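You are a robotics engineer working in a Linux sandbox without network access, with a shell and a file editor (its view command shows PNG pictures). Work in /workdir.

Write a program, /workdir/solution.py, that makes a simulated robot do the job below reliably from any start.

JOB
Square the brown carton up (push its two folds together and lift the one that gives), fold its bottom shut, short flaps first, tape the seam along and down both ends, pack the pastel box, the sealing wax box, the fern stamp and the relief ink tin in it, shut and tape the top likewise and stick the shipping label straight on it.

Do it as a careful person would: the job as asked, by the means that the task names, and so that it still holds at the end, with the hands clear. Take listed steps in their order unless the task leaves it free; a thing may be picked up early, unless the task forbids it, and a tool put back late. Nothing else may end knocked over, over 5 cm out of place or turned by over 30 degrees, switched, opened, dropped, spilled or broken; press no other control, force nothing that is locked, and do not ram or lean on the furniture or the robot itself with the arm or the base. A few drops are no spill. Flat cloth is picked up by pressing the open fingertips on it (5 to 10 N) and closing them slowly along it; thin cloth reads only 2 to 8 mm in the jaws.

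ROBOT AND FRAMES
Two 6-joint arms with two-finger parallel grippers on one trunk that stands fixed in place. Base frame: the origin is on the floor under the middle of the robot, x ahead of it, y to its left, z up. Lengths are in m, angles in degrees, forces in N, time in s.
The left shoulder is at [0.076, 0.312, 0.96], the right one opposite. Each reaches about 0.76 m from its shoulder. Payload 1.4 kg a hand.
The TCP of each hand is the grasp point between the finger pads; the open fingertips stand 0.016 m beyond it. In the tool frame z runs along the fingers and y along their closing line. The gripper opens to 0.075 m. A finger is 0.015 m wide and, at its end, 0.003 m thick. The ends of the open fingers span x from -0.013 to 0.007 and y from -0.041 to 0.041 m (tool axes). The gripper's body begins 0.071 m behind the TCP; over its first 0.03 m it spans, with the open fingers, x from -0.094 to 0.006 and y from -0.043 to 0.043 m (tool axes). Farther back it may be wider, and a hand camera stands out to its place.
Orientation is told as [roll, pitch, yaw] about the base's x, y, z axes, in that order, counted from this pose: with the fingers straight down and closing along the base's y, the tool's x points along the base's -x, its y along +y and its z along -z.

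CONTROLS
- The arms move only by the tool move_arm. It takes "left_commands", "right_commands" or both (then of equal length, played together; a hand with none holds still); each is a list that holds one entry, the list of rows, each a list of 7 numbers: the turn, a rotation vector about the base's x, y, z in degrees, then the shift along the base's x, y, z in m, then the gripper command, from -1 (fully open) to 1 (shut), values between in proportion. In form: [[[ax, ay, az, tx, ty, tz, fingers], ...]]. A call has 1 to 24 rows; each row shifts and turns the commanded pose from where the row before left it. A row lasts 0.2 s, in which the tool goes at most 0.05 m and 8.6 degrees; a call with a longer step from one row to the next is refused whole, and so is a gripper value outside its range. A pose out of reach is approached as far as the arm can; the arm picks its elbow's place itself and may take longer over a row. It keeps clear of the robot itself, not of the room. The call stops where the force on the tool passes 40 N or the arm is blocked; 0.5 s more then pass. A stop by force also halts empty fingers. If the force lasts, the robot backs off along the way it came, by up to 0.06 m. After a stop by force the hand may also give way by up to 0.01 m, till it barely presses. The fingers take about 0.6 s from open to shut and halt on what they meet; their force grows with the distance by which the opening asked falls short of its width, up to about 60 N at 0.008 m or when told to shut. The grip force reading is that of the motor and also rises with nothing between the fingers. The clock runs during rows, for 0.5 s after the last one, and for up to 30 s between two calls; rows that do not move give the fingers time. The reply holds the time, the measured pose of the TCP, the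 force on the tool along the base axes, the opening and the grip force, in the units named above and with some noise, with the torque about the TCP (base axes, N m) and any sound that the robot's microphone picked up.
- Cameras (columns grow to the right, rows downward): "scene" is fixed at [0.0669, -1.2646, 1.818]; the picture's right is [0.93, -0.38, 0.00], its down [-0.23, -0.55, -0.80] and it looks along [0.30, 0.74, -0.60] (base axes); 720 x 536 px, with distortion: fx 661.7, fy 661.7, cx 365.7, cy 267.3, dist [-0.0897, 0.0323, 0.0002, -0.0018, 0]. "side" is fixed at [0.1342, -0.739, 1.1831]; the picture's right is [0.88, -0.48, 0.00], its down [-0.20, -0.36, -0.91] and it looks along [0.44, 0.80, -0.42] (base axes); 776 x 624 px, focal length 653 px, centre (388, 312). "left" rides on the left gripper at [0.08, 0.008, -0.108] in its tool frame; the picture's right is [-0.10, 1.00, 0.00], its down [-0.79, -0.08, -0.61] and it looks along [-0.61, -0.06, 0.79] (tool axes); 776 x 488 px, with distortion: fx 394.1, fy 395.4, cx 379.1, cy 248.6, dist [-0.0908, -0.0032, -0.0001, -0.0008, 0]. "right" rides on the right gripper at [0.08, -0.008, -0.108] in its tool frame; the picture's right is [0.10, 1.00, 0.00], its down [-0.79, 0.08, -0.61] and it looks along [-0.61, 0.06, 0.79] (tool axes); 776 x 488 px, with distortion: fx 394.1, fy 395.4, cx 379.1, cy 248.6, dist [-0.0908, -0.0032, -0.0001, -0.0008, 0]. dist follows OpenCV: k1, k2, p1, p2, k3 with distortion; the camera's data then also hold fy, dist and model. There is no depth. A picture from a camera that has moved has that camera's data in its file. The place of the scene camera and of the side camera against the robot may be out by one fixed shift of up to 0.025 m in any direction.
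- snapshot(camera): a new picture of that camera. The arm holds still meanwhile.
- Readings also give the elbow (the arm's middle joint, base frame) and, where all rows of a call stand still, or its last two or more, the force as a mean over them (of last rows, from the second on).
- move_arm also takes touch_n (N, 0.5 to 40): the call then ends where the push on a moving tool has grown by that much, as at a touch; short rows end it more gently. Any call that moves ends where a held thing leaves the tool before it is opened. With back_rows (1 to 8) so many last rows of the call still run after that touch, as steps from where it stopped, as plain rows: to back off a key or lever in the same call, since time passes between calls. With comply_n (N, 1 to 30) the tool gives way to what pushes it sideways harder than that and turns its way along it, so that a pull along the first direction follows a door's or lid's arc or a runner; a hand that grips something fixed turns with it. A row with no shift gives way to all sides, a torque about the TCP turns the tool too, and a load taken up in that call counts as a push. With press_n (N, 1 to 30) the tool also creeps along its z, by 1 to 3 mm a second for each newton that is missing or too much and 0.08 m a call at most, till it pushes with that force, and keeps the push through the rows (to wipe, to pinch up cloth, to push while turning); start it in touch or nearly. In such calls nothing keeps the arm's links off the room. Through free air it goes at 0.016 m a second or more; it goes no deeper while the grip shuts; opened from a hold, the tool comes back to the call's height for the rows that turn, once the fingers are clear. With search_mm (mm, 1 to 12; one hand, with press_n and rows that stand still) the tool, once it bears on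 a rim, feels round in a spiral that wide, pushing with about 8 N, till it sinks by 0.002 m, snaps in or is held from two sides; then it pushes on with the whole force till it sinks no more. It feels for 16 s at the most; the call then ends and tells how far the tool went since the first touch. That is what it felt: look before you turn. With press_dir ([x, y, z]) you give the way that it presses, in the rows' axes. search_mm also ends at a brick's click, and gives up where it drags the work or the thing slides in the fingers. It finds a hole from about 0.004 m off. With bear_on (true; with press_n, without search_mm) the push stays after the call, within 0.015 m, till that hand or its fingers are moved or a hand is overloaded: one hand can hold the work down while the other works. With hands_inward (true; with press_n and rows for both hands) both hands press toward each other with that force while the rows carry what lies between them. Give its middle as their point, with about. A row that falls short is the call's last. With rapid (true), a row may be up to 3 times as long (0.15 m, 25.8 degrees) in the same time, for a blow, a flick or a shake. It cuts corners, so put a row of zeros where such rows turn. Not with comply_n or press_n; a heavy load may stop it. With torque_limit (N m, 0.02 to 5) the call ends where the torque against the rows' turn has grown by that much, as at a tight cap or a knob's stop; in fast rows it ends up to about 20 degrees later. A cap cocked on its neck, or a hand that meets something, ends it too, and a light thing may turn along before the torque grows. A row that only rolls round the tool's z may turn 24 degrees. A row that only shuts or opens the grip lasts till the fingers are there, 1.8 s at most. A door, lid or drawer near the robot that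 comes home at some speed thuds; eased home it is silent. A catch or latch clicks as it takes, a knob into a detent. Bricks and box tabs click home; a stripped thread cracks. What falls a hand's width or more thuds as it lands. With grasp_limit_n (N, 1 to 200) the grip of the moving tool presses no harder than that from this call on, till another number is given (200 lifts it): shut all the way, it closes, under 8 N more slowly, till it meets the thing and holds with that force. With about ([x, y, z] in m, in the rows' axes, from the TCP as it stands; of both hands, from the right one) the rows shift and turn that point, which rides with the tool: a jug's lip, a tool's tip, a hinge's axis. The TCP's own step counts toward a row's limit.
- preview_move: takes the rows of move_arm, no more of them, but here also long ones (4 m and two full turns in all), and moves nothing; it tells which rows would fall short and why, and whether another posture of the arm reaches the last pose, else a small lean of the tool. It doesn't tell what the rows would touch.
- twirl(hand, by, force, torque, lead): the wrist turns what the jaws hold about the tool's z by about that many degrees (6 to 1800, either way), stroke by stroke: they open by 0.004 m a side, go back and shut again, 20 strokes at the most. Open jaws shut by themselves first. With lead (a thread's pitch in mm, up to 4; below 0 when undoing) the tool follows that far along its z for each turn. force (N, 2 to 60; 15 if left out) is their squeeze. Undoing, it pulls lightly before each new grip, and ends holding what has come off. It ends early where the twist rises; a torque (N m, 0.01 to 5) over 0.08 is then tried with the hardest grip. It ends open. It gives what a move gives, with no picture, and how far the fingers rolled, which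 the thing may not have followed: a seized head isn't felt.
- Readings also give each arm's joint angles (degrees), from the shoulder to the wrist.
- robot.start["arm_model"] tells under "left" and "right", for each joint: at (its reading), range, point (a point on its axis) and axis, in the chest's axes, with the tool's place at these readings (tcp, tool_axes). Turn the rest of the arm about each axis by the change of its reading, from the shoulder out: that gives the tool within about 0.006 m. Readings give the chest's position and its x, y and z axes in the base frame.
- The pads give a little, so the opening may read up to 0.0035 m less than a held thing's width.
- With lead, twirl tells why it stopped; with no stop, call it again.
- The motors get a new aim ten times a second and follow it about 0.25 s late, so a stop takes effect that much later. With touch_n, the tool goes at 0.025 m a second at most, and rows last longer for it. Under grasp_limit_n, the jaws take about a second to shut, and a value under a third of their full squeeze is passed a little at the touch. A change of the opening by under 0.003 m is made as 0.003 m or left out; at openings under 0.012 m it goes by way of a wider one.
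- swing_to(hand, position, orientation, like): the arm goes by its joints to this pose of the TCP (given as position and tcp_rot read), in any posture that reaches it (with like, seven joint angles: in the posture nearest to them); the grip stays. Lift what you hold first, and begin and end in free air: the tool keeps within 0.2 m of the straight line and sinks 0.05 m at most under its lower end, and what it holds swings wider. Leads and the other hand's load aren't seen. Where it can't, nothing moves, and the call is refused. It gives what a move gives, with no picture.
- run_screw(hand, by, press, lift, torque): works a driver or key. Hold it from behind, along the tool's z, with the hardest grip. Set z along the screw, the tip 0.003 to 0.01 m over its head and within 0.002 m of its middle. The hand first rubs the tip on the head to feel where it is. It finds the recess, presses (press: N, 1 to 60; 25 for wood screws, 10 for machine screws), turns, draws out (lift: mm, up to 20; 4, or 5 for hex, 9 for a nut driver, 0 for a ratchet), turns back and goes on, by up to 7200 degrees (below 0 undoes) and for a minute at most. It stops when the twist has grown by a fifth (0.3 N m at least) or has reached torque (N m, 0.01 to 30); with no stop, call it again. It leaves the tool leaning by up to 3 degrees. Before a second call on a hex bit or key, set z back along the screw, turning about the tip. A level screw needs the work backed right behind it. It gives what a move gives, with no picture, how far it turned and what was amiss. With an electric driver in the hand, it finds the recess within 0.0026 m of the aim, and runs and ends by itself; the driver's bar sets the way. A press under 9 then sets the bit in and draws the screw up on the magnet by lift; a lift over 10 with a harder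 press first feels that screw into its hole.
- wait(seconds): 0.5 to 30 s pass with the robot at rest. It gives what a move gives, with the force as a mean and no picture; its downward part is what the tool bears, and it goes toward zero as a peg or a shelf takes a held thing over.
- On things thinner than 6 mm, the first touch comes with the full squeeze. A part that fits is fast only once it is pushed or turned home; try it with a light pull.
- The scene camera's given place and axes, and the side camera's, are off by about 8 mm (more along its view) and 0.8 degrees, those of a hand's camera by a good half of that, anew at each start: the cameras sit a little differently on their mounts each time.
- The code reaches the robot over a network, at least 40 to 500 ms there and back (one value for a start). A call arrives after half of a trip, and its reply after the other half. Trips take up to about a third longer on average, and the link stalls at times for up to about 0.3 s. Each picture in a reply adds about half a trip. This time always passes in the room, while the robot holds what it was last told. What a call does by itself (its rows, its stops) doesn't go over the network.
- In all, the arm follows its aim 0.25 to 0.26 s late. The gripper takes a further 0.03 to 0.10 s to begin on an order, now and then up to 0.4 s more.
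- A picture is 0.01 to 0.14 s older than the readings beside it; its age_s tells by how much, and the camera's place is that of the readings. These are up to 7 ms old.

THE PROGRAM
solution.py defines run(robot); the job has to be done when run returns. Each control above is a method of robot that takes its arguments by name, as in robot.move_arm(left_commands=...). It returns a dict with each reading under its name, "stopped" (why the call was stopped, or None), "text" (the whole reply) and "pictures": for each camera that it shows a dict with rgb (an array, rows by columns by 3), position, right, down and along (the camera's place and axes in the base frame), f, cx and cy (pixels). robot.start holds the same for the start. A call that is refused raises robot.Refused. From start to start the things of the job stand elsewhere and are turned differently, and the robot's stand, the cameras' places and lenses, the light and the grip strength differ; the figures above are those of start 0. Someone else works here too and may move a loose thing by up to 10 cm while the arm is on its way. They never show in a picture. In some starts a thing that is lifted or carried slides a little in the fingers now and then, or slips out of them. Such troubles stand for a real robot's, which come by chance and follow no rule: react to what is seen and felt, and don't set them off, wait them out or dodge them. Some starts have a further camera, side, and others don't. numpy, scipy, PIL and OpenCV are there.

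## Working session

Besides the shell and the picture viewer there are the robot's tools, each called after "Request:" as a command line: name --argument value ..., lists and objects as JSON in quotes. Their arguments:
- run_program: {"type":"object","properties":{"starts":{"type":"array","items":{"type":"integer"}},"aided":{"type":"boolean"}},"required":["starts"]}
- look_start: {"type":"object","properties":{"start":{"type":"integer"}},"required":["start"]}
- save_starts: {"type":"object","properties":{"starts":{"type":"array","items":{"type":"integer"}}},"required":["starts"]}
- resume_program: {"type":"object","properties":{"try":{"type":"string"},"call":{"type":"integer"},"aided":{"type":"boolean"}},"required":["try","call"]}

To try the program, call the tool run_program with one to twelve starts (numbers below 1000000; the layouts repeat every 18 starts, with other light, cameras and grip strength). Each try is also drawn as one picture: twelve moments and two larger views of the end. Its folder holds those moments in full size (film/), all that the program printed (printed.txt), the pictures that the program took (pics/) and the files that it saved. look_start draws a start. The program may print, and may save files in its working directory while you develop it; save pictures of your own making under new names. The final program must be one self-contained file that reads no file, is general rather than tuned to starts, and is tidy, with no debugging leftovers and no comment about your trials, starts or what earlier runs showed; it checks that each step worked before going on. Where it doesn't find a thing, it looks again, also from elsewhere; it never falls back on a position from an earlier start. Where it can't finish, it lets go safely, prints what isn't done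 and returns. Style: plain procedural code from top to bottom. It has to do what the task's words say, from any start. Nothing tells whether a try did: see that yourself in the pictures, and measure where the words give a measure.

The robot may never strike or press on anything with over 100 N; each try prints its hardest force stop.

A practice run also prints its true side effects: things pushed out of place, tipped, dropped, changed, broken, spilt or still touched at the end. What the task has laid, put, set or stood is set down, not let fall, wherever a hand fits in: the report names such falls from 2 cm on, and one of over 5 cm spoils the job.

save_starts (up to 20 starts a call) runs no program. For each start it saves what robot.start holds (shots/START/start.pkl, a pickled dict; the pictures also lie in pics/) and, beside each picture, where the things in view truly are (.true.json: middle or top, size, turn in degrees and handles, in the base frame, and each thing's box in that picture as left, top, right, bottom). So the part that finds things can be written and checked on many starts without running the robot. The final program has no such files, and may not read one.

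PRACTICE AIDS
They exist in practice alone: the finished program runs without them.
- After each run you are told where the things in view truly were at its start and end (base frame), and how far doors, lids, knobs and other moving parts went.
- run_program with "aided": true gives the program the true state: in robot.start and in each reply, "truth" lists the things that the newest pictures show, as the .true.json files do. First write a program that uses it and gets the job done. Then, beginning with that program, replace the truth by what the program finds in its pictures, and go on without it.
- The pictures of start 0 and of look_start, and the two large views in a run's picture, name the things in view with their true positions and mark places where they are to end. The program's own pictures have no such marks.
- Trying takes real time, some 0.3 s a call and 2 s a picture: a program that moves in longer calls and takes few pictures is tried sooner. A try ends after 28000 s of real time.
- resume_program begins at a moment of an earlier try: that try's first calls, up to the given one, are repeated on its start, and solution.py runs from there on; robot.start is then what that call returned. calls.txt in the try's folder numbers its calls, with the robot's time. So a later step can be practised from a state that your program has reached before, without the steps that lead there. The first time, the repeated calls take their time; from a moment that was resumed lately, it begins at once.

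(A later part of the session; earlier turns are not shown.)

```bash
cd /workdir; cat p/6_tape.py p/7_pack.py p/8_run.py
```

```text
# ---------------------------------------------------------------- the tape gun

GUN_BALLS = np.array([(0.02, 0, 0, 0.02), (0.06, 0, 0, 0.02), (0.27, -0.005, 0, 0.038), (0.293, -0.03, 0, 0.016)]
                     + [(*(HUB + about(Z, turn) @ X * 0.026), 0.034) for turn in range(0, 360, 60)])
GUN_SLOPES = np.arange(40, 91, 5.0)


def gun_grip(slope, flip=1):
    """The hand on the gun's handle, in the gun's frame; flipped, the camera is on the side of the roll."""
    return vector(0.095 - 0.005 * flip, 0, -0.006 + 0.002 * flip), axes(vector(cosd(slope), 0, -sind(slope)), flip * Y)


TAPING_GRIP = gun_grip(80, -1)


def as_held(shift):
    """The grip for taping once the gun is lifted and droops a little, with the fingers farther back by a shift."""
    return TAPING_GRIP[0] - shift * X, about(Y, -2) @ TAPING_GRIP[1]


def on_gun(spot, grip, up=0):
    return place(spot, (grip[0] + (GUN_HEIGHT + up) * Z, grip[1]))


def note_gun(grip):
    """Takes note of how the right hand holds the gun, or with None that it is empty."""
    g.grip, g.load["right"], g.carried["right"] = grip, EMPTY, np.zeros((0, 4))
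    if grip:
        p, R = grip
        g.load["right"] = 4.5, ([0.175, 0.015, 0] - p) @ R, (ROLLER - p) @ R
        g.carried["right"] = np.c_[(GUN_BALLS[:, :3] - p) @ R, GUN_BALLS[:, 3]]


def gun_reach(spots, grip):
    return rate([{"right": on_gun(spots, grip, up)} for up in (0, 0.06)], surroundings(["gun"]) + carton_solids(),
                TABLE_TOP, 0.06)


def take_gun(grip):
    """Closes the right hand on the gun's handle."""
    travel(right=on_gun(g.gun, grip, 0.075), jaws={"right": 0.06})
    settle("right", within=0.003)
    spot = fit_gun([shoot("right")], g.gun)
    if spot is None:
        g.gun = seek(find_gun, "right", beside(g.gun, *HUB[:2]), 0.13)
        raise Trouble("the gun has moved")
    g.gun = spot
    go(right=on_gun(spot, grip), step=0.015)
    settle("right")
    go(jaws={"right": 0}, rows=5, grasp_limit_n=200)
    holds("right", 0.016, 0.027)
    note_gun(grip)
    g.stand, g.gun = spot, None


def lay_gun(spot):
    """Sets the gun down at a spot that it is held over, and lets go."""
    grip = g.grip
    go(right=on_gun(spot, grip, 0.02), step=0.02, turn=5)
    go(right=on_gun(spot, grip, -0.002), step=0.006)
    note_gun(None)
    g.gun = spot
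    go(right=on_gun(spot, grip), rows=3)
    go(jaws={"right": 0.06}, rows=4)
    go(right=on_gun(spot, grip, 0.075), step=0.02)


def move_gun(goal):
    """Lays the gun down elsewhere."""
    score = gun_reach(np.linspace(g.gun, goal, 3)[:, None], gun_grip(GUN_SLOPES)).min(0)
    grip = gun_grip(best(GUN_SLOPES, score - 0.1 * np.abs(GUN_SLOPES - 70), "move the gun", -6))
    hub = beside(g.gun, *HUB[:2])
    take_gun(grip)
    go(right=[on_gun(beside(spot, *-HUB[:2]), grip, 0.025) for spot in np.linspace(hub, beside(goal, *HUB[:2]), 4)],
       step=0.015, turn=5)
    lay_gun(goal)
    g.gun = seek(find_gun, "right", beside(goal, *HUB[:2]), 0.1)
    if norm((g.gun - goal) * [1, 1, 0.002]) > 0.035:
        raise Trouble("the gun does not lie where it should")


def gun_stand():
    """A spot for the gun far to the right, where it can be gripped for taping."""
    hubs = options(np.arange(0.26, 0.6, 0.015), np.arange(-0.66, -0.2, 0.015), range(15, 100, 5)).T
    spots = beside(hubs, *-HUB[:2])
    P = at(spots[:, None], GUN_BALLS[2:, :3] + GUN_HEIGHT * Z)
    score = 400 * np.minimum(within(g.table, P)[..., :2].min((1, 2)) - 0.035,
                             (distance(P, surroundings(["gun"]) + carton_solids()) - GUN_BALLS[2:, 3]).min(1) - 0.01)
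    spots, P, score = spots[score > 0], P[score > 0], score[score > 0]
    score = np.minimum(score, gun_reach(spots, TAPING_GRIP) - 2)
    return best(spots, np.where(score > 0, 0.3 * np.minimum(score, 4) + 40 * (P @ [0.4, -1, 0]).min(1), -1),
                "lay the gun ready")


def roller_pose(level, along, up, slope, push=ZERO):
    """The hand that holds the gun's roller in the plane of the seam, with the handle at a slope."""
    R = np.c_[Y * cosd(slope) - Z * sind(slope), -Y * sind(slope) - Z * cosd(slope), -X]
    return vector(0, along, level + up) + R @ (g.grip[0] - ROLLER), R @ g.grip[1], push


def press_pose(level, x, y, heading, lean, push=ZERO, up=0):
    """The left fingertips on the shut top."""
    return with_point(vector(x, y, level + 0.0525 + up), leaning(heading, lean), (0.007, 0, 0.016), push)


def seam_pose(level, push=ZERO, up=0):
    """The left fingers on both long flaps, as upright as reach allows, since they grip and press best so."""
    leans = np.arange(30, 50, 2.0)
    reach = ease("left", place(g.carton["spot"], press_pose(level, 0, 0.057, -90, leans)))
    return press_pose(level, 0, 0.057, -90, leans[np.minimum(reach, 8).argmax()], push, up)


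def edge_pose(level, push=ZERO, up=0):
    """The left fingers on the far long flap, out of the gun's way."""
    return press_pose(level, 0.053, 0.045, -146, 72, push, up)


def taping_fit(spots):
    """Scores of spots as places to tape the standing carton's seam."""
    level, gun, g.gun = carton_level(g.carton), g.gun, None
    note_gun(as_held(0.003))
    g.carried["right"][0, 3] = 0.075  # the handle has to pass well clear of the left elbow
    first, second = press_pose(level, 0, 0.057, -90, 44), edge_pose(level)
    moments = [{"left": left, "right": roller_pose(level, *station)} for left, *station in (
        (first, -0.133, -0.003, 52), (first, -0.03, 0.063, 70), (second, 0.087, 0.063, 98), (second, 0.116, 0.072, 132),
        (second, 0.129, 0.056, 143), (second, 0.119, 0.006, 143), (second, 0.15, 0.1, 115))]
    score = suits(spots, moments, 0.02)
    note_gun(None)
    g.gun = gun
    return score


def taping_spot(folded=False):
    """Where the seam can be taped with some leeway: where the long flaps can be folded, or if they are, near by."""
    def leeway(spots):
        return np.min([taping_fit(spots + shift * X) for shift in (-0.01, 0.006)], 0) + 1

    foot, spot = g.carton["foot"], g.carton["spot"]
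    fitting = partial(room, overhang=0.035, **STANDING, foot=foot)
    if folded:
        return choose_spot("tape the carton", spot, np.clip(spot[2], 37, 50) + np.array([-3, 0, 3]), fitting, leeway)
    return choose_spot("tape the carton", (0.46, -0.14, 45), range(30, 67, 3), fitting,
                       partial(suits, moments=folding_moments("long", foot)), leeway)


def ready_gun():
    move_gun(gun_stand())


def return_gun():
    """Lays the gun back where it was found, unless the carton is in the way."""
    hubs = np.linspace(beside(g.gun, *HUB[:2]), beside(g.home, *HUB[:2]), 5)
    P = at(beside(hubs, *-HUB[:2])[:, None], GUN_BALLS[:, :3] + GUN_HEIGHT * Z)
    if (distance(P, carton_solids()) - GUN_BALLS[:, 3]).min() > 0.012:
        move_gun(g.home)


def roll_shift():
    """How far ahead of its place the right camera sees the rim of the roll, with the gun held for taping."""
    picture, (p, R), shifts = shoot("right"), measured("right"), np.arange(0.017, -0.017, -0.0002)
    P = vector(0.1354 + shifts[:, None], np.linspace(0.015, 0.025, 7), 0.0235)
    yellow = tint(seen(picture, p + (P - g.grip[0]) @ g.grip[1] @ R.T)[0].mean(1))[:, 1]
    log("   roll shift", 1000 * shifts[4 + (yellow[:-8] - yellow[8:]).argmax()], (yellow[:-8] - yellow[8:]).max())
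    return shifts[4 + (yellow[:-8] - yellow[8:]).argmax()]


def stow_gun():
    """Lays the gun down where it was taken, or finds it if it has left the hand."""
    if g.grip and opening("right") < 0.012:
        under = np.r_[point_of("right", g.load["right"][1])[:2], g.stand[2]]
        note_gun(None)
        g.gun = beside(under, *-HUB[:2])
        g.gun = seek(find_gun, "right", under, 0.13)
    elif g.grip:
        travel(right=on_gun(g.stand, g.grip, 0.065))
        lay_gun(g.stand)


def shut_flaps():
    """Presses both long flaps down with the left hand and keeps them there; tells the carton's level as felt."""
    level = carton_level(g.carton)

    def pose(angle, push, up=0):
        width = np.interp(angle, (48, 72), (0.075, 0.044))
        up += (SHORT + CARD / 2 - width / 2) * cosd(angle) / sind(angle)
        return {"left": place(g.carton["spot"], seam_pose(level, -push * (Z + 0.08 * Y), up)), "jaws": {"left": width}}

    travel(**pose(45, 0, 0.035))
    if locate_carton() > 0.015:
        raise Trouble("the carton has moved")
    settle("left", within=0.003)
    g.states = long_folds((90, 90), (52, 52), (90, 24), (24, 90), (48, 24), (24, 48))
    for angle, push in ((50, 2), (62, 5), (75, 8), (90, 10), (90, 12.5)):
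        go(**pose(angle, push), step=0.008, rows=3)
    higher = measured("left")[0][2] - g.want["left"][0][2]
    if higher > 0.014:
        raise Trouble("the flaps do not shut")
    return level + min(higher, 0.004)


def run_tape(left_level):
    """Runs the gun up the right wall, along the seam and down the left wall, while the left hand holds the top.

    The seam counts as taped if the tape is heard to unroll on both walls, and not to part between them.
    """
    level, bias, felt = carton_level(g.carton), np.zeros(3), np.zeros(3)

    def roll(along, up, slope, onto=ZERO, push=0, feel=False, step=0.006, **options):
        p, R, F = roller_pose(level, along, up, slope, push * onto)
        act(right=(p + felt + bias, R, F), step=step, turn=5, **options)
        miss = vector(0, along, level + up) + felt - within(g.carton["spot"], point_of("right", g.load["right"][2]))
        log("      roller", ints(1000 * (vector(0, along, up) - miss)), true_roller())
        if norm(miss) > 0.04 or norm(rotvec(measured("right")[1] @ g.want["right"][1].T)) > 12:
            raise Trouble("the gun is caught")
        bias[:] += 0.6 * (miss - onto * (miss @ onto))
        felt[:] -= feel * onto * (miss @ onto)

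    edge = partial(edge_pose, left_level)
    travel(right=place(g.carton["spot"], roller_pose(level, -0.141, 0.012, 57)))
    roll(-0.134, -0.001, 53, step=0.015)
    if abs(roll_shift() + 0.001) > 0.004:
        raise Trouble("the gun has slid in the fingers")
    roll(-0.131, -0.003, 52)
    g.heard = []
    roll(-0.119, -0.003, 52, Y, 2.5, True, step=0.004)
    roll(-0.119, -0.003, 52, Y, 5, rows=4)
    roll(-0.119, 0.014, 52, Y, 5.2)
    first, g.heard = g.heard, []
    roll(-0.119, 0.034, 52, Y, 5.4, True)
    roll(-0.122, 0.04, 52, Y, rows=3)
    for station in ((-0.128, 0.06, 58), (-0.116, 0.075, 64), (-0.09, 0.074, 70), (-0.088, 0.064, 70, -Z, 2),
                    (-0.086, 0.063, 70, -Z, 5, True), (-0.08, 0.063, 70, -Z, 6, True), (-0.03, 0.063, 72, -Z, 6, True)):
        roll(*station)
    act(left=[seam_pose(left_level, up=0.005), press_pose(left_level, 0.01, 0.06, -90, 45, up=0.03)])
    act(left=press_pose(left_level, 0.06, 0.05, -146, 72, up=0.03), jaws={"left": 0})
    act(left=edge(up=0.012))
    settle("left", within=0.003)
    act(left=edge(-9 * Z), rows=4)
    roll(0.03, 0.063, 82, -Z, 6, True)
    roll(0.087, 0.063, 98, -Z, 6, True)
    roll(0.089, 0.065, 100, -Z, rows=3)
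    for station in ((0.097, 0.074, 115), (0.116, 0.072, 132), (0.129, 0.056, 143), (0.128, 0.037, 144)):
        roll(*station)
    middle, g.heard = g.heard, []
    roll(0.119, 0.035, 144, -Y, 2, left=edge(Y - 11 * Z))
    roll(0.119, 0.033, 144, -Y, 5, rows=3, left=edge(3 * Y - 11 * Z))
    roll(0.119, 0.022, 144, -Y, 5.5)
    parted = "snap" in middle + g.heard
    roll(0.119, 0.006, 143, -Y, 5.5, True)
    last = g.heard[:]
    roll(0.122, 0.005, 142, -Y, rows=3, left=edge(-9 * Z))
    for station in ((0.129, 0.006, 133), (0.131, 0.006, 125), (0.133, 0.006, 115), (0.15, 0.006, 115)):
        roll(*station)
    g.taped, g.states = "rip" in first and "rip" in last and not parted, g.states[:2]
    log("   heard", first, middle, last)
    roll(0.15, 0.1, 115, step=0.015)
    act(left=edge(up=0.005), rows=3)
    back_off("left", 0.08, other=place(g.carton["spot"], roller_pose(level, 0.08, 0.115, 100)))
    roll(0, 0.13, 80, step=0.03)


def tape_seam():
    """Takes the gun, shuts the long flaps and tapes them."""
    if gun_reach(g.gun, TAPING_GRIP) < 1:
        ready_gun()
    take_gun(TAPING_GRIP)
    note_gun(as_held(roll_shift()))
    go(right=on_gun(g.stand, g.grip, 0.065), step=0.02)
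    run_tape(shut_flaps())
    p, R, _ = roller_pose(carton_level(g.carton), -0.16, 0.11, 72)
    act(right=(p - 0.06 * X, R), step=0.03, turn=6)


# ---------------------------------------------------------------- packing

SLOTS = {"pastel box": (-0.035, 0.06, 0.056), "sealing wax box": (-0.035, -0.06, 0.056),
         "fern stamp": (-0.035, 0, 0.056), "relief ink tin": (-0.029, 0, 0.066)}  # of the hand, in the carton


def packing_pose(slot, up=0, lean=0):
    return np.add(slot, up * Z), about(X, 130 * slot[1]) @ leaning(0, lean)


def packing_spot():
    moments = [{"left": packing_pose(slot, up, lean)} for slot in SLOTS.values() for up, lean in ((0, 0), (0.06, 0), (0.17, 14))]
    return standing_spot((0.41, 0, 0), range(-30, 16, 5), 90, moments, 0.06)


def pack(name):
    """Lowers one of the goods into its place in the carton, with the camera outside over the near flap."""
    def pose(up):
        leans = np.arange(0, 40, 2.0)
        poses = place(g.carton["spot"], packing_pose(SLOTS[name], up, leans))
        i = np.argmax(np.minimum(ease("left", poses), 5))
        return poses[0][i], poses[1][i]

    if name not in g.goods:
        return
    pick("left", name, True)
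    carry(pose(0.18))
    if locate_carton() > 0.02:
        go(left=pose(0.18))
    go(left=pose(0.17))
    settle("left", within=0.003)
    go(left=[pose(up) for up in (0.14, 0.1, 0.06, 0.025)], step=0.02)
    go(left=pose(0), step=0.008)
    log("   low", name, T(name)["centre"], T(name)["tilt"])
    let_go()
    go(left=[pose(up) for up in (0.06, 0.1, 0.15)], step=0.03)
    log("   in", name, within(g.carton["spot"], T(name)["centre"]), T(name)["tilt"])


# ---------------------------------------------------------------- the label

TOP = 2 * BODY


def label_pose(heading, roll, spot, ahead, height, pitch, push=0):
    """The left fingertips on the near end of the label, for a spot of its middle, tipped down by a pitch."""
    R = about(Y, pitch) @ leaning(heading, 90, roll)
    return place(spot, with_point(vector(ahead - 0.027, 0, height), R, push=push * Z))


def label_spot():
    return beside(g.carton["spot"], -0.033, 0, -90)


def take_label():
    """Pinches the label's free end and peels it off the feeder by tipping the wrist."""
    def pose(ahead, up, pitch, push=0):
        return label_pose(*style, g.feeder, ahead, LABEL[2] + up, pitch, push)

    def choose():
        styles = options(range(-30, 31, 10), (90, -90))
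        stations = [(g.feeder, ahead, LABEL[2] + up, pitch) for ahead, up, pitch in (
            (-0.045, 0.02, 20), (0, 0, 20), (0.002, 0.008, 52), (-0.004, 0.03, 48))]
        moments = [{"left": label_pose(*styles, *station)} for station in stations + [(label_spot(), 0, TOP + 0.012, 30)]]
        score = rate(moments, surroundings(["feeder"]) + TABLE_TOP, width=0.034)
        log("   label score", score)
        return best(styles.T, np.minimum(score, 3) - 0.1 * np.abs(styles[0]), "take the label", -9)

    park("right")
    look("left", grid(g.feeder, (0.06, 0.05), 0.02, LABEL[2]).reshape(-1, 3), 1, 0.2, 0.35)
    found = seek(partial(find_top, "label"), "left", g.feeder, 0.12)
    g.feeder = np.r_[found[:2], g.feeder[2] + wrap(found[2] - g.feeder[2], 180)]
    log("   label", g.feeder, T("shipping label"))
    style = choose()
    travel(left=pose(-0.045, 0.02, 20), jaws={"left": 0.034})
    go(left=pose(-0.03, 0, 20))
    settle("left")
    go(left=pose(0, 0, 20), step=0.01)
    settle("left")
    go(jaws={"left": 0}, rows=4, grasp_limit_n=200)
    for station in ((0.002, 0.008, 52, 1), (0.002, 0.012, 56, 2), (0.004, 0.016, 60, 3)):
        go(left=pose(*station), turn=4, rows=3)
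        log(T("shipping label"), T("label feeder"))
        if opening("left") < 0.0015:
            break
    else:
        raise Trouble("the label does not come off")
    g.label = style
    go(left=[pose(-0.004, 0.03, 48), pose(-0.025, 0.055, 38), pose(-0.06, 0.07, 28)], step=0.01)
    log(T("shipping label"), T("label feeder"))


def label_turn():
    """How far the label is turned in the left fingers, as the right camera sees it; None if it is not there."""
    (p, R), (flat, frame, _) = measured("left"), label_pose(*g.label, g.feeder, 0, LABEL[2], -5)
    picture = shoot("right")
    picture["pose"] = flat + frame @ R.T @ (picture["pose"][0] - p), frame @ R.T @ picture["pose"][1]
    found = find_top("label", [picture], g.feeder, (0.02, 0.02))
    log("   label turn", found, g.feeder)
    return None if found is None else wrap(found[2] - g.feeder[2], 180)


def lower_label(spot, height):
    """Lays the label down, far end first."""
    pose = partial(label_pose, *g.label, spot)
    go(left=pose(0, height + 0.05, 30), step=0.02)
    settle("left")
    go(left=pose(0, height + 0.012, 30), step=0.005)


def release_label(spot, height):
    """Draws the lower finger out from under the label and off its glue."""
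    pose, g.label = partial(label_pose, *g.label, spot), None
    go(jaws={"left": 0.01}, rows=4)
    go(left=pose(-0.06, height + 0.014, 30), step=0.006)
    log(T("shipping label"), spot)
    go(left=pose(-0.07, height + 0.07, 30))


def return_label():
    if g.label is not None:
        travel(left=label_pose(*g.label, g.feeder, 0, LABEL[2] + 0.07, 30))
        lower_label(g.feeder, LABEL[2])
        release_label(g.feeder, LABEL[2])


def dab_pose(spot, heading, lean, x, y, up=0, push=0):
    """The right fingertips on a point of the label where it lies on the carton."""
    return place(spot, with_point(vector(x, y, TOP + up), leaning(heading, lean), (0.005, 0, 0.016), -push * Z))


def dab_style(spot, places, **other):
    """Heading and lean in which the right hand reaches places along the label."""
    styles = options(range(40, 171, 10), range(5, 51, 5))
    score = rate([{"right": dab_pose(spot, *styles, x, 0, up), **other} for x in places for up in (0, 0.03)],
                 surroundings(), width=0)
    return best(styles.T, np.minimum(score, 10) - 0.05 * np.abs(styles[1] - 20) - 0.01 * np.abs(styles[0] - 100),
                "press the label", -9)


def stick_label():
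    """Takes the label and lays it lengthwise on the carton's near top flap.

    The right hand holds it down while the left lets go.
    """
    if g.labelled:
        return
    if g.label is None:
        take_label()
    travel(left=label_pose(*g.label, label_spot(), 0, TOP + 0.08, 30))
    look("right", grid(label_spot(), (0.09, 0.05), 0.02, TOP + 0.03).reshape(-1, 3), 1, 0.25, 0.4)
    locate_carton()
    spot = label_spot()
    go(left=label_pose(*g.label, spot, 0, TOP + 0.06, 30), step=0.02)
    g.label = g.label - (label_turn() or 0, 0)
    dab = partial(dab_pose, spot, *dab_style(spot, [0.028], left=label_pose(*g.label, spot, 0, TOP + 0.012, 30)), 0.028, 0)
    lower_label(spot, TOP)
    log(T("shipping label"))
    g.labelled = True
    travel(right=dab(0.035), jaws={"right": 0})
    settle("right", within=0.003)
    go(right=[dab(), dab(0, 7)], step=0.008, rows=4)
    release_label(spot, TOP)
    go(right=[dab(), dab(0.04)], step=0.02, rows=2)


def press_label():
    """Sees that the label lies straight, and presses it down all over."""
    park("left")
    spot = seek(partial(find_top, "label", base=TOP - LABEL[2]), "right", label_spot(), 0.1)
    locate_carton()
    askew = wrap(spot[2] - label_spot()[2], 180)
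    spot[2] = label_spot()[2] + askew
    log("   stuck", spot, askew, T("shipping label"))
    dab = partial(dab_pose, spot, *dab_style(spot, (-0.04, 0.04)))
    travel(right=dab(0.037, 0, 0.03), jaws={"right": 0})
    settle("right", within=0.003)
    for y in (0, 0.018, -0.018):
        go(right=[dab(x, y, up, push) for x in np.linspace(0.037, -0.037, 6)
                  for up, push in ((0.01, 0), (0, 1), (0, 6), (0.01, 0))], step=0.02, rows=2)
        log(T("shipping label"))
    back_off("right")
    if abs(askew) > 8:
        print(f"The label lies askew by {abs(askew):.0f} degrees.")


# ---------------------------------------------------------------- the job

def withdraw(*more):
    """Draws the hands out of the work and sets down what they carry."""
    def leave(hand):
        if hand in working:
            go(**{hand: measured(hand)}, rows=2)
            if not (g.held and g.held.hand == hand or {"left": g.label, "right": g.grip}[hand] is not None):
                go(jaws={hand: min(max(opening(hand) + 0.012, g.jaws[hand]), 0.075)}, rows=2, grasp_limit_n=200)
            back_off(hand)
            working.remove(hand)
            if hand in g.astray:
                rejoin(hand)

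    working, tips = set(SIDE), {hand: point_of(hand) for hand in SIDE}
    for step in [partial(leave, hand) for hand in 2 * list(SIDE)] + [partial(put_back, tips), stow_gun, *more]:
        try:
            step()
        except (Trouble, g.robot.Refused) as trouble:
            print("While withdrawing:", trouble)


def attempt(step, *args):
    """Does a step.  If it fails, withdraws, sees what has become of the carton and tries again."""
    for failures in range(4):
        try:
            if failures and step is not survey:
                withdraw()
                park("left", "right")
                locate_carton("left")
            return step(*args)
        except Trouble as trouble:
            print(f"{step.__name__.replace('_', ' ')}: {trouble}")
            log("RETRY", step.__name__, trouble)
    raise GiveUp(step.__name__.replace("_", " "))


def lay_for_standing():
    if lying_fit(g.carton["spot"][None])[0] < 2:
        goal = lying_spot(lying_stations, g.carton["spot"])
        transfer(partial(lying_stations, goal), {"spot": goal})


def topple():
    """Lays the taped carton down, from a spot where both hands can get behind it."""
    def reach(spots):
        return np.minimum(*(clamp_fit(spots, hand, 70) for hand in SIDE))

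    if g.carton["lying"]:
        return
    if reach(g.carton["spot"]) < 3:
        slide_to(choose_spot("topple the carton", np.r_[g.carton["spot"][:2], 25], range(0, 41, 5), room, reach))
    state = {**LYING, "foot": 90}
    goal = lying_spot(toppling_stations, (0.48, -0.14, -10), **state)
    transfer(partial(toppling_stations, goal), {**state, "spot": goal})
    if not g.carton["lying"]:
        raise Trouble("the carton does not lie")


def folding_spot():
    return standing_spot((0.44, -0.06, 0), range(-15, 16, 5), g.carton["foot"], folding_moments("short", g.carton["foot"]))


def shut_and_tape():
    """Takes the carton to where it can be taped, folds the long flaps if they are not down, and tapes them."""
    stow_gun()
    if min(g.carton["flaps"][:2]) < 33:
        turn_to(taping_spot())
        fold_long_flaps()
    if not g.taped:
        goal = taping_spot(True)
        if taping_fit(g.carton["spot"]) < min(0, taping_fit(goal) - 3):
            slide_to(goal)
        tape_seam()
    stow_gun()
    locate_carton("left")
    whole, g.taped = g.taped, False
    if not whole or min(g.carton["flaps"][:2]) < 75:
        raise Trouble("the tape does not hold the flaps from end to end")


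def close_end():
    attempt(turn_to, folding_spot())
    attempt(fold_short_flaps)
    attempt(shut_and_tape)


def job():
    """Does the job, and strikes each part off the list once it is done."""
    attempt(survey)
    clear_goods()
    attempt(ready_gun)
    attempt(square_up)
    g.to_do.remove("squaring the carton up")
    attempt(lay_for_standing)
    attempt(stand_up, folding_spot())
    close_end()
    g.to_do.remove("shutting and taping its bottom")
    attempt(topple)
    attempt(stand_up, packing_spot())
    for name in SLOTS:
        attempt(pack, name)
        g.to_do.remove("packing the " + name)
    close_end()
    g.to_do.remove("shutting and taping its top")
    attempt(stick_label)
    attempt(press_label)
    g.to_do.remove("sticking the label on")
    attempt(return_gun)
    park("left", "right")


def run(robot):
    begin(robot)
    g.to_do = ["squaring the carton up", "shutting and taping its bottom", *("packing the " + name for name in SLOTS),
               "shutting and taping its top", "sticking the label on"]
    try:
        job()
    except Exception as trouble:
        print("Giving up:", trouble)
        withdraw(return_label)
    print("Not done: " + ", ".join(g.to_do) if g.to_do else "The job is done.")
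```

```bash
cd /workdir; cat p/3_finding.py; cat p/5_carton.py | head -200
```

```text
# ---------------------------------------------------------------- finding things

def find_table(pictures):
    """Spots of the blue table's near right corner and of the white board's foot, with y along the front edge."""
    P = grid(np.array([0.4, -0.1, 0]), (0.55, 0.8), 0.004)
    blue = cv2.morphologyEx(is_blue(mosaic(pictures, P)).astype(np.uint8), cv2.MORPH_OPEN, np.ones((6, 6)))
    P = P[blue > 0]
    if len(P) < 2000:
        raise Trouble("the table is not in sight")
    found = []
    for yaw in np.arange(-60, 60, 1.0):
        depths, widths, _ = (P @ about(Z, yaw)).T
        spot = beside(yaw * Z, np.percentile(depths, 0.4) - 0.002, np.percentile(widths, 0.5))
        raster = at(spot, vector(np.arange(-3, 125)[:, None] * 0.004, np.arange(0, 0.9, 0.01), 0))
        colour = mosaic(pictures, raster)
        blue, white = is_blue(colour), colour.min(-1) > 4.85
        front = (blue[6] & ~white[0] & (colour[0, :, 0] > colour[0, :, 2] - 0.1)).sum()
        foot = (blue[60:-5] & white[65:]).sum(1)
        found.append((front + foot.max(), *spot, 0.238 + 0.004 * foot.argmax() if foot.max() > 12 else 0.38))
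    found = np.array(found)
    _, *spot, depth = found[np.convolve(found[:, 0], np.hanning(7), "same").argmax()]
    return np.array(spot), beside(spot, depth, 0)


def facing(depth, aside):
    """A spot on the table at a depth, to the left of the carton by a distance."""
    return beside(g.table, depth, within(g.table, origin(g.carton["spot"]))[1] + aside)


def find_flat_carton(pictures):
    """Finds the flat carton as a card-coloured oblong on the table."""
    best = (0,)
    for turn in np.arange(-45, 46, 3):
        P = grid(beside(g.table, 0.2, 0.35, turn), (0.42, 0.56), 0.005, 0.01)
        colour = mosaic(pictures, P)
        card = like(colour, BROWN) * (within(g.table, P)[..., 0] > -0.01) - 0.3 - is_blue(colour)
        card = (card * (norm(colour - UNSEEN) > 0.001)).astype(np.float32)
        score = 2 * cv2.boxFilter(card, -1, (70, 49), normalize=False)
        score -= cv2.boxFilter(card, -1, (76, 55), normalize=False)
        i, j = np.unravel_index(score[28:-28, 38:-38].argmax(), (len(P) - 56, P.shape[1] - 76))
        best = max(best, (score[i + 28, j + 38], *P[i + 28, j + 38, :2], g.table[2] + turn))
    if best[0] < 700:
        raise Trouble("the flat carton is not in sight")
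    return np.array(best[1:])


def find_mount(pictures):
    """How a hand's camera sits, from the fingertips in its pictures: mean error and a factor of its spread."""
    picture, spread = pictures[0], np.repeat([0.003, 0.4], 3)
    steady = np.percentile([norm(np.hypot(*np.gradient(p["log"], axis=(0, 1)))) for p in pictures], 35, 0)
    steady = cv2.GaussianBlur(np.sqrt(steady).astype(np.float32), (0, 0), 0.8)
    corners = np.array([(0.005, 0.0085, -0.007), (0.005, 0.0024, 0.0155), (0.003, 0, 0.017), (-0.009, 0, 0.016)])
    rim = np.vstack([np.linspace(a, b, 12) for a, b in zip(corners, corners[1:])]) + picture["width"] / 2 * Y
    shifts = options(*[np.arange(-30, 30.1, 0.5)] * 2).T
    tips, found = rim[18] * [[1, 1, 1], [1, -1, 1]], []
    for side in (1, -1):
        uv = pixel(picture, rim * [1, side, 1], picture["told"])
        found.append(uv[18] + shifts[sample(steady, uv + shifts[:, None]).sum(1).argmax()])

    def cost(x):
        pose = picture["told"][0] + (x * spread)[:3], rot((x * spread)[3:]) @ picture["told"][1]
        return np.r_[(pixel(picture, tips, pose) - found).ravel() / 1.5, x]

    best = least_squares(cost, np.zeros(6))
    if best.cost > 12:
        return np.zeros(6), np.diag(spread)
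    return best.x * spread, spread[:, None] * np.linalg.cholesky(np.linalg.inv(best.jac.T @ best.jac))


def calibrate(pictures):
    """Finds the errors of both arms and of all cameras from pictures of the flat carton."""
    spot, arms = g.carton["spot"], dict(g.arm)
    mounts = {hand: find_mount([picture for picture in pictures if picture["hand"] == hand]) for hand in SIDE}
    insides = [like(picture["log"], BROWN) for picture in pictures]
    turns = rot(options(np.arange(-9, 9.1, 0.7), np.arange(-9, 9.1, 0.7), (-6, -3, 0, 3, 6)).T)
    for picture, inside in zip(pictures, insides):
        eye, R = picture["pose"]
        P, N, _ = outline(carton_solids(), eye, 0.012)
        trials = R @ turns @ R.T
        best = agreement(picture, inside, eye + (P - eye) @ trials, N @ trials, 0.008).argmax()
        picture["pose"] = eye, trials[best] @ R

    def model(x):
        for hand, (offset, shift, give, mount) in zip(SIDE, (np.split(part, (6, 9, 12)) for part in np.split(x[:36], 2))):
            arm = {"offset": offset * [1, 1, 1, 3, 3, 3], "give": arms[hand]["give"] + 0.04 * give,
                   "mount": mounts[hand][0] + mounts[hand][1] @ mount}
            rest = np.array([0, 20, 90, 70, 90, 0.0])
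            drift = forward(hand, rest + joint_error(arm, rest))[0] - forward(hand, rest)[0]
            g.arm[hand] = {**arm, "shift": 0.005 * shift - drift}
        g.scene_error = x[36:42] * np.repeat([0.012, 0.6], 3)
        g.carton["spot"] = spot + x[42:] * [0.04, 0.04, 4]
        for picture in pictures:
            picture["pose"] = camera_pose(picture)
        return carton_solids()

    _, in_sight, on_edge = fit(pictures, insides, carton_solids(), model, 45, (14, 9, 5, 3))
    for hand in SIDE:
        g.want[hand] = (*pose_of(hand, g.q[hand]), ZERO)
    return in_sight, on_edge


def top_cues(name, colour):
    """For the top of a thing: a measure in which it stands out from all around it, and its own mark."""
    red, green, blue = np.moveaxis(colour, -1, 0)
    if name == "relief ink tin":
        return 1.5 * blue - 0.75 * red, (blue - red - 0.5) / 0.6 * (blue > 4.8)
    if name == "hub":
        return red - 1.5 * green + 0.5 * blue, redness(colour) / 4
    if name == "label":
        return np.minimum(red, blue), np.minimum(red, blue) - 4.95
    marks = {"pastel box": (np.minimum(red, blue) - green - 0.08) / 0.25,
             "sealing wax box": (np.minimum(red - green, 2 * (red - green) - green + blue) - 0.25) / 0.3,
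             "fern stamp": np.minimum(green - blue - 0.15, 0.16 - red + green) / 0.12}
    return red, marks[name]


def find_top(name, pictures, spot, half, base=0):
    """The spot of a thing that lies within half of another spot, found by its top; None if it is not there."""
    length, width, height = {**GOODS, "label": LABEL, "hub": (0.074, 0.074, 0.054)}[name]
    turns = np.arange(0, 180, 10.0) if length > width else [0]
    for cell in (0.003, 0.001):
        rim = round((np.hypot(length, width) / 2 + 0.01) / cell)
        P = grid(spot, np.array(half) + rim * cell, cell, base + height)
        measure, mark = top_cues(name, mosaic(pictures, P))
        found = []
        for turn in turns:
            u, v, _ = np.moveaxis(grid(np.array([0, 0, -turn]), [rim * cell] * 2, cell), -1, 0)
            sides = np.array([u - length / 2, -u - length / 2, v - width / 2, -v - width / 2])
            out = sides.max(0) if length > width else np.hypot(u, v) - width / 2
            inner = np.clip(0.5 - out / cell, 0, 1)
            band = (np.abs(out) < 0.008) * (sides >= sides.max(0))
            steps = np.array([cv2.filter2D(measure, -1, b * inner / (b * inner).sum() - b * (1 - inner) / (b * (1 - inner)).sum())
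                              for b in band])
            score = np.minimum(steps, 0.9).mean(0) + np.minimum(steps.min(0), 0.5)
            score *= np.minimum(cv2.filter2D(np.clip(mark, 0, 1).astype(np.float32), -1, inner / inner.sum()) / 0.08, 1)
            score = (score * (within(g.board, P)[..., 0] < 0.06))[rim:-rim, rim:-rim]
            found.append((score.max(), *P[rim:-rim, rim:-rim].reshape(-1, 3)[score.argmax(), :2], spot[2] + turn))
        score, *spot = max(found)
        spot, half, turns = np.array(spot), (0.006, 0.006), np.arange(-9, 9.1, 1.5) if length > width else [0]
    corners = at(spot, options((-1, 1), (-1, 1), [1]).T * (length / 2 + 0.003, width / 2 + 0.003, base + height))
    cut_off = name in GOODS and np.any([seen(picture, corners)[1] for picture in pictures], 0).sum() < 3
    return spot if score > 0.3 and not cut_off else None


def red_parts(spot):
    """The handle and the hub of the lying gun as solids."""
    hub = beside(spot, *HUB[:2])
    return [block(spot, (0.066, 0, GUN_HEIGHT), (0.064, 0.0107, 0.014))] + [
        block(hub + turn * Z, (GUN_HEIGHT + 0.0235) * Z, (0.036, 0.0063, 0.001)) for turn in range(0, 180, 20)]


def find_gun(pictures, spot, half):
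    """The spot of the gun, if its hub lies within half of another spot: under the end of its handle."""
    hub = find_top("hub", pictures, spot, half)
    if hub is None:
        return None
    spots = vector(hub[0], hub[1], spot[2] + np.arange(-70, 71, 2))[:, None]
    handle = mosaic(pictures, at(spots, np.linspace((0.01, 0, 0.04), (0.12, 0, 0.04), 12) - HUB))
    roller = mosaic(pictures, at(spots, ROLLER - HUB + options((-0.005, 0.005), (-0.005, 0.005), [0.056]).T))
    score = redness(handle).mean(1) + np.clip(4.4 - roller.max(-1), 0, 0.5).mean(1)
    hub = spots[np.convolve(score, np.hanning(7), "same").argmax(), 0]
    return fit_gun(pictures, beside(hub, *-HUB[:2]))


def fit_gun(pictures, spot):
    """The spot of the gun if it lies close to a spot, else None."""
    def moved(x):
        return beside(hub + x * [0.004, 0.004, 3], *-HUB[:2])

    insides = [redness(picture["log"]) for picture in pictures]
    hub = rough_fit(pictures, insides, red_parts(spot), beside(spot, *HUB[:2]), 0.018, 0.008)
    x, in_sight, on_edge = fit(pictures, insides, red_parts(moved(ZERO)), lambda x: red_parts(moved(x)), 3, (12, 7, 4))
    log("   gun fit", in_sight, on_edge, x)
    return moved(x) if on_edge.sum() > max(15, 0.45 * in_sight.sum()) else None


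def fit_carton(pictures, reach, state):
    """Seeks the carton in a state within reach of its spot: the share of its outline that is found, and its state."""
    carton, insides = {**g.carton, **state}, [like(picture["log"], BROWN) for picture in pictures]
    carton["spot"] = rough_fit(pictures, insides, carton_solids(**carton), carton["spot"], reach, 0.014)
    flat = carton["square"] < 10

    def changed(x):
        return {**carton, "spot": carton["spot"] + x[:3] * [0.01, 0.01, 5],
                "square": carton["square"] + x[3] * (0.3 if flat else 2 if carton["foot"] else 7),
                "flaps": carton["flaps"] + x[4:] * 7 * (carton["flaps"] > 0)}

    x, in_sight, on_edge = fit(pictures, insides, carton_solids(**carton), lambda x: carton_solids(**changed(x)), 8,
                               (16, 9, 4))
    log("   fit", in_sight, on_edge, round(on_edge.sum() / max(in_sight.sum(), 80), 2))
    return on_edge.sum() / max(in_sight.sum(), 80), changed(x)


def locate_carton(*hands):
    """Finds the carton in the likeliest of the states that it may be in; tells how far it is from the first.

    The given hands look from good postures, and from others if that does not do.
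    """
    def seek_within(reach, turns=(0,)):
        for number, state in enumerate(states):
            for turn in turns:
                share, carton = fit_carton(pictures, reach, {**state, "spot": state["spot"] + turn * Z})
                found.append((share - 0.03 * (number > 0) - 0.05 * (turn != 0), len(found), carton))

    states, points, found = [{**g.carton, **state} for state in g.states], carton_points(**g.states[0]), []
    pictures = [picture for hand in hands for picture in look(hand, points)]
    pictures += [shoot(camera) for camera in ("left", "right", "scene") if camera not in hands]
    seek_within(0.04)
    if max(found)[0] < 0.75:
        seek_within(0.12)
    if max(found)[0] < 0.62 and hands:
        pictures, found = [picture for hand in hands for picture in look(hand, points, 2, 0.4, 0.6)], []
        park(*hands)
        pictures.append(shoot("scene"))
        seek_within(0.14, (0, 60, -60))
    share, _, carton = max(found)
    moved = norm((carton["spot"] - states[0]["spot"]) * [1, 1, 0.002])
    if share < (0.3 if moved < 0.012 else 0.52):
        raise Trouble("the carton is not where it should be")
    g.carton, g.states = carton, [{}]
    return moved


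def seek(finder, hand, spot, reach):
    """Finds a thing near a spot: from where a hand is, else from other postures."""
    found = finder([shoot(hand)], spot, (0.04, 0.04))
    for count, half in ((2, reach), (4, 2 * reach)):
        if found is None:
            pictures = look(hand, grid(spot, (half, half), half / 3).reshape(-1, 3), count, 0.28, 0.6)
            found = finder(pictures + [shoot("scene")], spot, (half, half))
    if found is None:
        raise Trouble("a thing is not in sight")
    return found


def survey():
    """Calibrates arms and cameras on the flat carton, and finds all the things."""
    pictures = [shoot("scene")]
    g.eye = pictures[0]["pose"][0]
    park("left", "right")
    pictures.append(shoot("scene"))
    g.table, board = find_table(pictures)
    g.board = beside(g.table, min(within(g.table, origin(board))[0] - 0.02, 0.38), 0)
    g.carton = {**FLAT, "spot": find_flat_carton(pictures)}
    zones = {"left": (facing(0.22, 0.26), (0.22, 0.26)), "right": (facing(0.24, -0.28), (0.2, 0.16))}
    for hand, count in (("right", 2), ("left", 4)):
        pictures += look(hand, carton_points(), 6, 0.33, 0.56)
        if sum(picture["hand"] == hand for picture in pictures) < 3:
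            raise Trouble("the " + hand + " camera cannot be brought to the carton")
        pictures += look(hand, grid(*zones[hand], 0.04).reshape(-1, 3), count, 0.33, 0.6)
        park(hand)
    pictures.append(shoot("scene"))
    calibrate(pictures[1:])
    g.table, g.board = find_table(pictures[1:])

    def first(finder, hand, turn=0):
        spot, half = zones[hand]
        found = finder(pictures[1:], spot + turn * Z, np.add(half, 0.06))
        return seek(finder, hand, spot + turn * Z, 0.16) if found is None else found

    g.gun = g.home = first(find_gun, "right", 10)
    g.goods = {name: first(partial(find_top, name), "left") for name in GOODS}
    g.feeder = first(partial(find_top, "label"), "left")
    g.feeder[2] = g.table[2] + wrap(g.feeder[2] - g.table[2], 180)


# ---------------------------------------------------------------- making up the carton

FOLD_LIFTER, FOLD_JAWS = axes(vector(0.1, sind(30), -cosd(30)), Y), 0.044
LEDGE = np.array([-0.121, 0.07, 0])  # where the lower layer of the flat carton juts out under the upper one
OFF_LEDGE = np.array([-0.014, 0.045, 0.02])


def placed(spot, moments):
    return [{hand: place(spot, pose) for hand, pose in moment.items()} for moment in moments]


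def suits(spots, moments, width=0.03):
    """Scores of spots for moments that are given in their frame."""
    return rate(placed(spots, moments), surroundings(), TABLE_TOP, width)


def room(spots, overhang=0.015, **state):
    """Scores of spots as places for the carton in some state: clear of other things and firmly on the table."""
    P = at(spots[..., None, :], within(g.carton["spot"], carton_points(**state)))
    depth = within(g.table, P)[..., :2].min((-1, -2))
    return 400 * np.minimum(distance(P, surroundings()).min(-1) - 0.008, depth + overhang)


def choose_spot(what, wish, turns, *scorers):
    """The spot that suits all scorers and lies nearest to a wish."""
    spots = options(np.arange(0.26, 0.56, 0.01), np.arange(-0.32, 0.17, 0.02), turns).T
    score = np.full(len(spots), 5.0)
    for scorer in scorers:
        score = np.minimum(score, scorer(spots))
        rank = score - 12 * norm((spots - wish) * [1, 1, 0.003])
        keep = np.argsort(-rank)[:max(60, (score > 0).sum())]
        spots, score, rank = spots[keep], score[keep], rank[keep]
    D.plan = score[0]
    log("   spot", what, spots[0], score[0])
    return best(spots, rank + 100 * (score > -4) - 50, what)


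def drag_pose(hand, x, y, heading, lean, up=0):
    return with_point(vector(x, y * SIDE[hand], 0.008 + up), leaning(heading, lean), (0.006, 0, 0.016))


def drag(goal):
    """Slides the flat carton to a spot under the fingertips of both hands."""
    spots = np.linspace(g.carton["spot"], goal, 5)
    styles, poses = options((-0.08, 0, 0.07), (0.06, 0.09, 0.12), range(-90, 91, 10), range(15, 46, 5)), {}
    for hand in SIDE:
        x, y, heading, lean = styles
        score = suits(spots[::2, None], [{hand: drag_pose(hand, *styles, up)} for up in (0, 0.04)]).min(0)
        aside = np.abs(heading + goal[2] - azimuth(origin(goal) - shoulder(hand)))
        style = best(styles.T, np.minimum(score, 6) + 4 - 0.05 * np.abs(lean - 25) - 0.015 * aside + 30 * (y - 0.12),
                     "slide the carton", -3)
        poses[hand] = partial(drag_pose, hand, *style)
    approach({hand: place(spots[0], poses[hand](0.06)) for hand in SIDE}, dict.fromkeys(SIDE, 0.03), 0.03)
    spots[0] = g.carton["spot"]
    act(**{hand: poses[hand](0.012) for hand in SIDE})
    settle(*SIDE, within=0.003)
    act(**{hand: (*poses[hand]()[:2], -6 * Z) for hand in SIDE}, rows=5)
    paths = {hand: [place(spot, poses[hand]())[:2] for spot in spots] for hand in SIDE}
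    g.states = [{"spot": spot} for spot in spots[::-4]]
    go(**{hand: [(*pose, 2.4 * unit(path[-1][0] - path[0][0]) - 6 * Z) for pose in path[1:]] + [path[-1]]
          for hand, path in paths.items()}, step=0.008, rows=3)
    g.carton["spot"] = goal
    act(**{hand: poses[hand](0.06) for hand in SIDE})
    locate_carton()


def act(left=None, right=None, **options):
    """Like go, for poses in the carton's frame."""
    def convert(path):
        return [convert(pose) for pose in path] if isinstance(path, list) else path and place(g.carton["spot"], path)

    go(convert(left), convert(right), **options)


def approach(poses, jaws, leeway=0.015):
    """Takes hands to poses near the carton and sees that it is still there."""
    travel(**poses, jaws=jaws)
    if locate_carton() > leeway:
        raise Trouble("the carton has moved")


def fold_pose(angle, radius=0.133, up=0, push=ZERO):
    """The pad of the right hand's lower finger at the flat carton's right fold, with its wall raised by an angle."""
    low = np.interp(angle, (120, 150), (0.003, -0.0055))
    P = vector(-0.097, -0.035 - radius * cosd(angle), radius * sind(angle) - low + up)
    R = about(Y, 0.4 * np.clip(angle - 60, 0, 40)) @ FOLD_LIFTER
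    return with_point(P, R, (0, -FOLD_JAWS / 2, 0.016), push)


def ledge_pose(spot, shift=ZERO, roll=0, push=0):
    """The left fingertips at the flat carton's ledge, rolled back to let the upper layer rise."""
    R = axes(vector(sind(20), np.interp(spot[..., 1], (-0.3, -0.2), (-0.45, -0.3)), -cosd(20)), X)
    return place(spot, with_point(LEDGE + shift, about(-Y, roll) @ R, (0.006, 0, 0.016), -push * Z))


def flat_spot():
    """Where the carton can be squared up."""
    def reach(spots):
        moments = [{"left": ledge_pose(spots, roll=roll), "right": place(spots, fold_pose(angle, radius))}
                   for angle, radius, roll in ((2, 0.16, 0), (60, 0.133, 13))]
        moments += [{"left": ledge_pose(spots, OFF_LEDGE, 13), "right": place(spots, fold_pose(146))},
                    {"left": ledge_pose(spots, OFF_LEDGE + 0.13 * Z, 13)}]
        return rate(moments, surroundings(), TABLE_TOP, 0.02)

    return choose_spot("square the carton up", g.carton["spot"], range(-45, 26, 5), partial(room, overhang=0.04, **FLAT),
                       lambda spots: 400 * (within(g.table, at(spots, LEDGE))[:, 0] - 0.022),
                       lambda spots: room(beside(spots, 0, SHORT + 0.058), 1, **{**FLAT, "square": 146}), reach)


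def lay_ready():
    """Slides the flat carton to where it can be squared up, round what is in the way."""
    goal = flat_spot()
    for _ in range(7):
        spot = g.carton["spot"]
        if norm((goal - spot) * [1, 1, 0.003]) < 0.014:
            return
        ways = np.vstack([goal, (spot + goal) / 2 + options(*[np.arange(-3, 4) * 0.02] * 2, (-16, -8, 0, 8, 16)).T])
        legs = np.concatenate([np.linspace(spot, ways, 5), np.linspace(ways, goal, 5)])
        score = np.minimum(room(legs, 0.07, **FLAT), min(room(spot, 0.07, **FLAT), 0)).min(0)
        way = ways[np.argmax(score - 5 * norm((ways - goal) * [1, 1, 0.003]))]
        attempt(drag, spot + (way - spot) / max(1, norm((way - spot) * [1, 1, 0.004]) / 0.16))


def square_up():
    """Holds the flat carton's lower layer, pushes the right fold toward the left one and lifts it over the top."""
    def holding(ahead, up, roll=0, push=0, aside=0):
        return ledge_pose(spot, vector(ahead, aside, level["left"] + up), roll, push)

    def lifting(angle, radius=0.133, up=0, push=ZERO):
        return place(flat(), fold_pose(angle, radius, level["right"] + up, push))

    def flat():
        return beside(g.carton["spot"], 0, SHORT * (cosd(g.carton["square"]) - 1))

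    begun = g.carton["square"]
    if abs(begun - 90) < 22:
        return
    if begun < 10:
        lay_ready()
    spot, level, roll = flat(), dict.fromkeys(SIDE, 0), 13 * (begun > 10)
    first = (2, 0.158) if begun < 17 else (begun - 14, 0.133)
    approach({"left": holding(-0.016, 0.05, roll), "right": lifting(*first, 0.05)}, {"left": 0, "right": FOLD_JAWS})
    spot = flat()
    go(left=holding(-0.016, 0.012, roll), right=lifting(*first, 0.012))
    settle(*SIDE, within=0.003)
    go(left=holding(-0.016, 0, roll, 1.5), right=lifting(*first, 0, -1.5 * Z), step=0.004)
    level = {hand: np.clip(measured(hand)[0][2] - g.want[hand][0][2], -0.007, 0.007) for hand in SIDE}
    log("   level", level)
    go(left=holding(-0.016, 0.006, roll), right=lifting(*first, 0.02), rows=2)
    for ahead in (-0.008, 0.002, 0.01):
        go(left=holding(ahead, 0.006, roll), step=0.003)
        settle("left")
    go(left=holding(0.012, -0.002, roll), step=0.002)
    ahead, aside, up = (measured("left")[0] - holding(0, 0, roll)[0]) @ about(Z, spot[2])
    log("   ledge", ahead, aside, up)
    go(left=holding(ahead, up - 0.006, roll, 10, aside), rows=5)
    g.carton["spot"] = beside(g.carton["spot"], 0.01, 0)
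    locate_carton()
    g.states = [{"spot": beside(flat(), 0, SHORT * (1 - cosd(angle))), "square": angle} for angle in (90, 65, 40, 18, 2)]
    go(right=lifting(*first, 0.001), step=0.006)
    settle("right")
    if begun < 17:
        go(right=[lifting(2, 0.134)] + [lifting(2, 0.134, push=3 * Y)] * 2, step=0.004, rows=2)
    for angles in ((6,), (14, 24), (40, 60, 80), (95, 110, 125)):
        angles = np.maximum(angles, begun)
        go(left=[holding(ahead, up - 0.006, np.interp(angle, (0, 19, 95, 125), (0, 13, 13, 16)), 10, aside) for angle in angles],
           right=[lifting(angle, push=np.interp(angle, (24, 60), (4, 1)) * Y) for angle in angles], step=0.008)
    go(left=holding(ahead - 0.005, up + 0.005, 16, 0, aside), rows=2)
    go(left=[holding(ahead - 0.015, up + 0.008, 15, 0, aside), ledge_pose(spot, OFF_LEDGE + ahead * X, 13)], step=0.015)
    go(right=[lifting(angle, push=-2 * Z) for angle in (135, 146)], step=0.008)
    g.reply = g.robot.wait(seconds=3)
    go(right=[lifting(angle) for angle in (135, 120, 105, 90, 75)] + [lifting(75, up=0.04)], step=0.015)
    park("right")
    go(left=ledge_pose(spot, OFF_LEDGE + 0.13 * Z, 13), step=0.025)
    locate_carton("left")
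    if abs(g.carton["square"] - 90) > 22:
        raise Trouble("the carton is not square")


def tipping(start, end, foot, share, lift=0):
    """The lying carton a share of its way to standing: its spot, its tilt, and its middle above the spot."""
    height = foot * sind(90 * share) + (SHORT + CARD) * cosd(90 * share) + lift
    return start + (end - start) * [share, share, min(1, 1.5 * share)], about(Y, 90 * share), height * Z


def tipping_room(goals):
    """Scores of spots by how clear of other things the lying carton stays while it is stood there."""
    start, foot, gaps = g.carton["spot"], carton_level({**g.carton, **STANDING}), []
    P = within(start, carton_points()) - carton_level(g.carton) * Z
    for share in (0.33, 0.5, 0.66, 0.8):
        spots, tipped, middle = tipping(start, goals[:, None], foot, share)
        gaps.append(distance(at(spots, P @ tipped.T + middle), surroundings()).min(1))
    return 400 * (np.min(gaps, 0) - 0.006)


def flap_pose(start, end, foot, square, heading, aside, droop, rise, share, lift=0, back=0):
    """The left hand on the upper long flap of the lying carton, which has gone a share of the way to standing."""
    spot, tipped, middle = tipping(start, end, foot, share, lift)
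```

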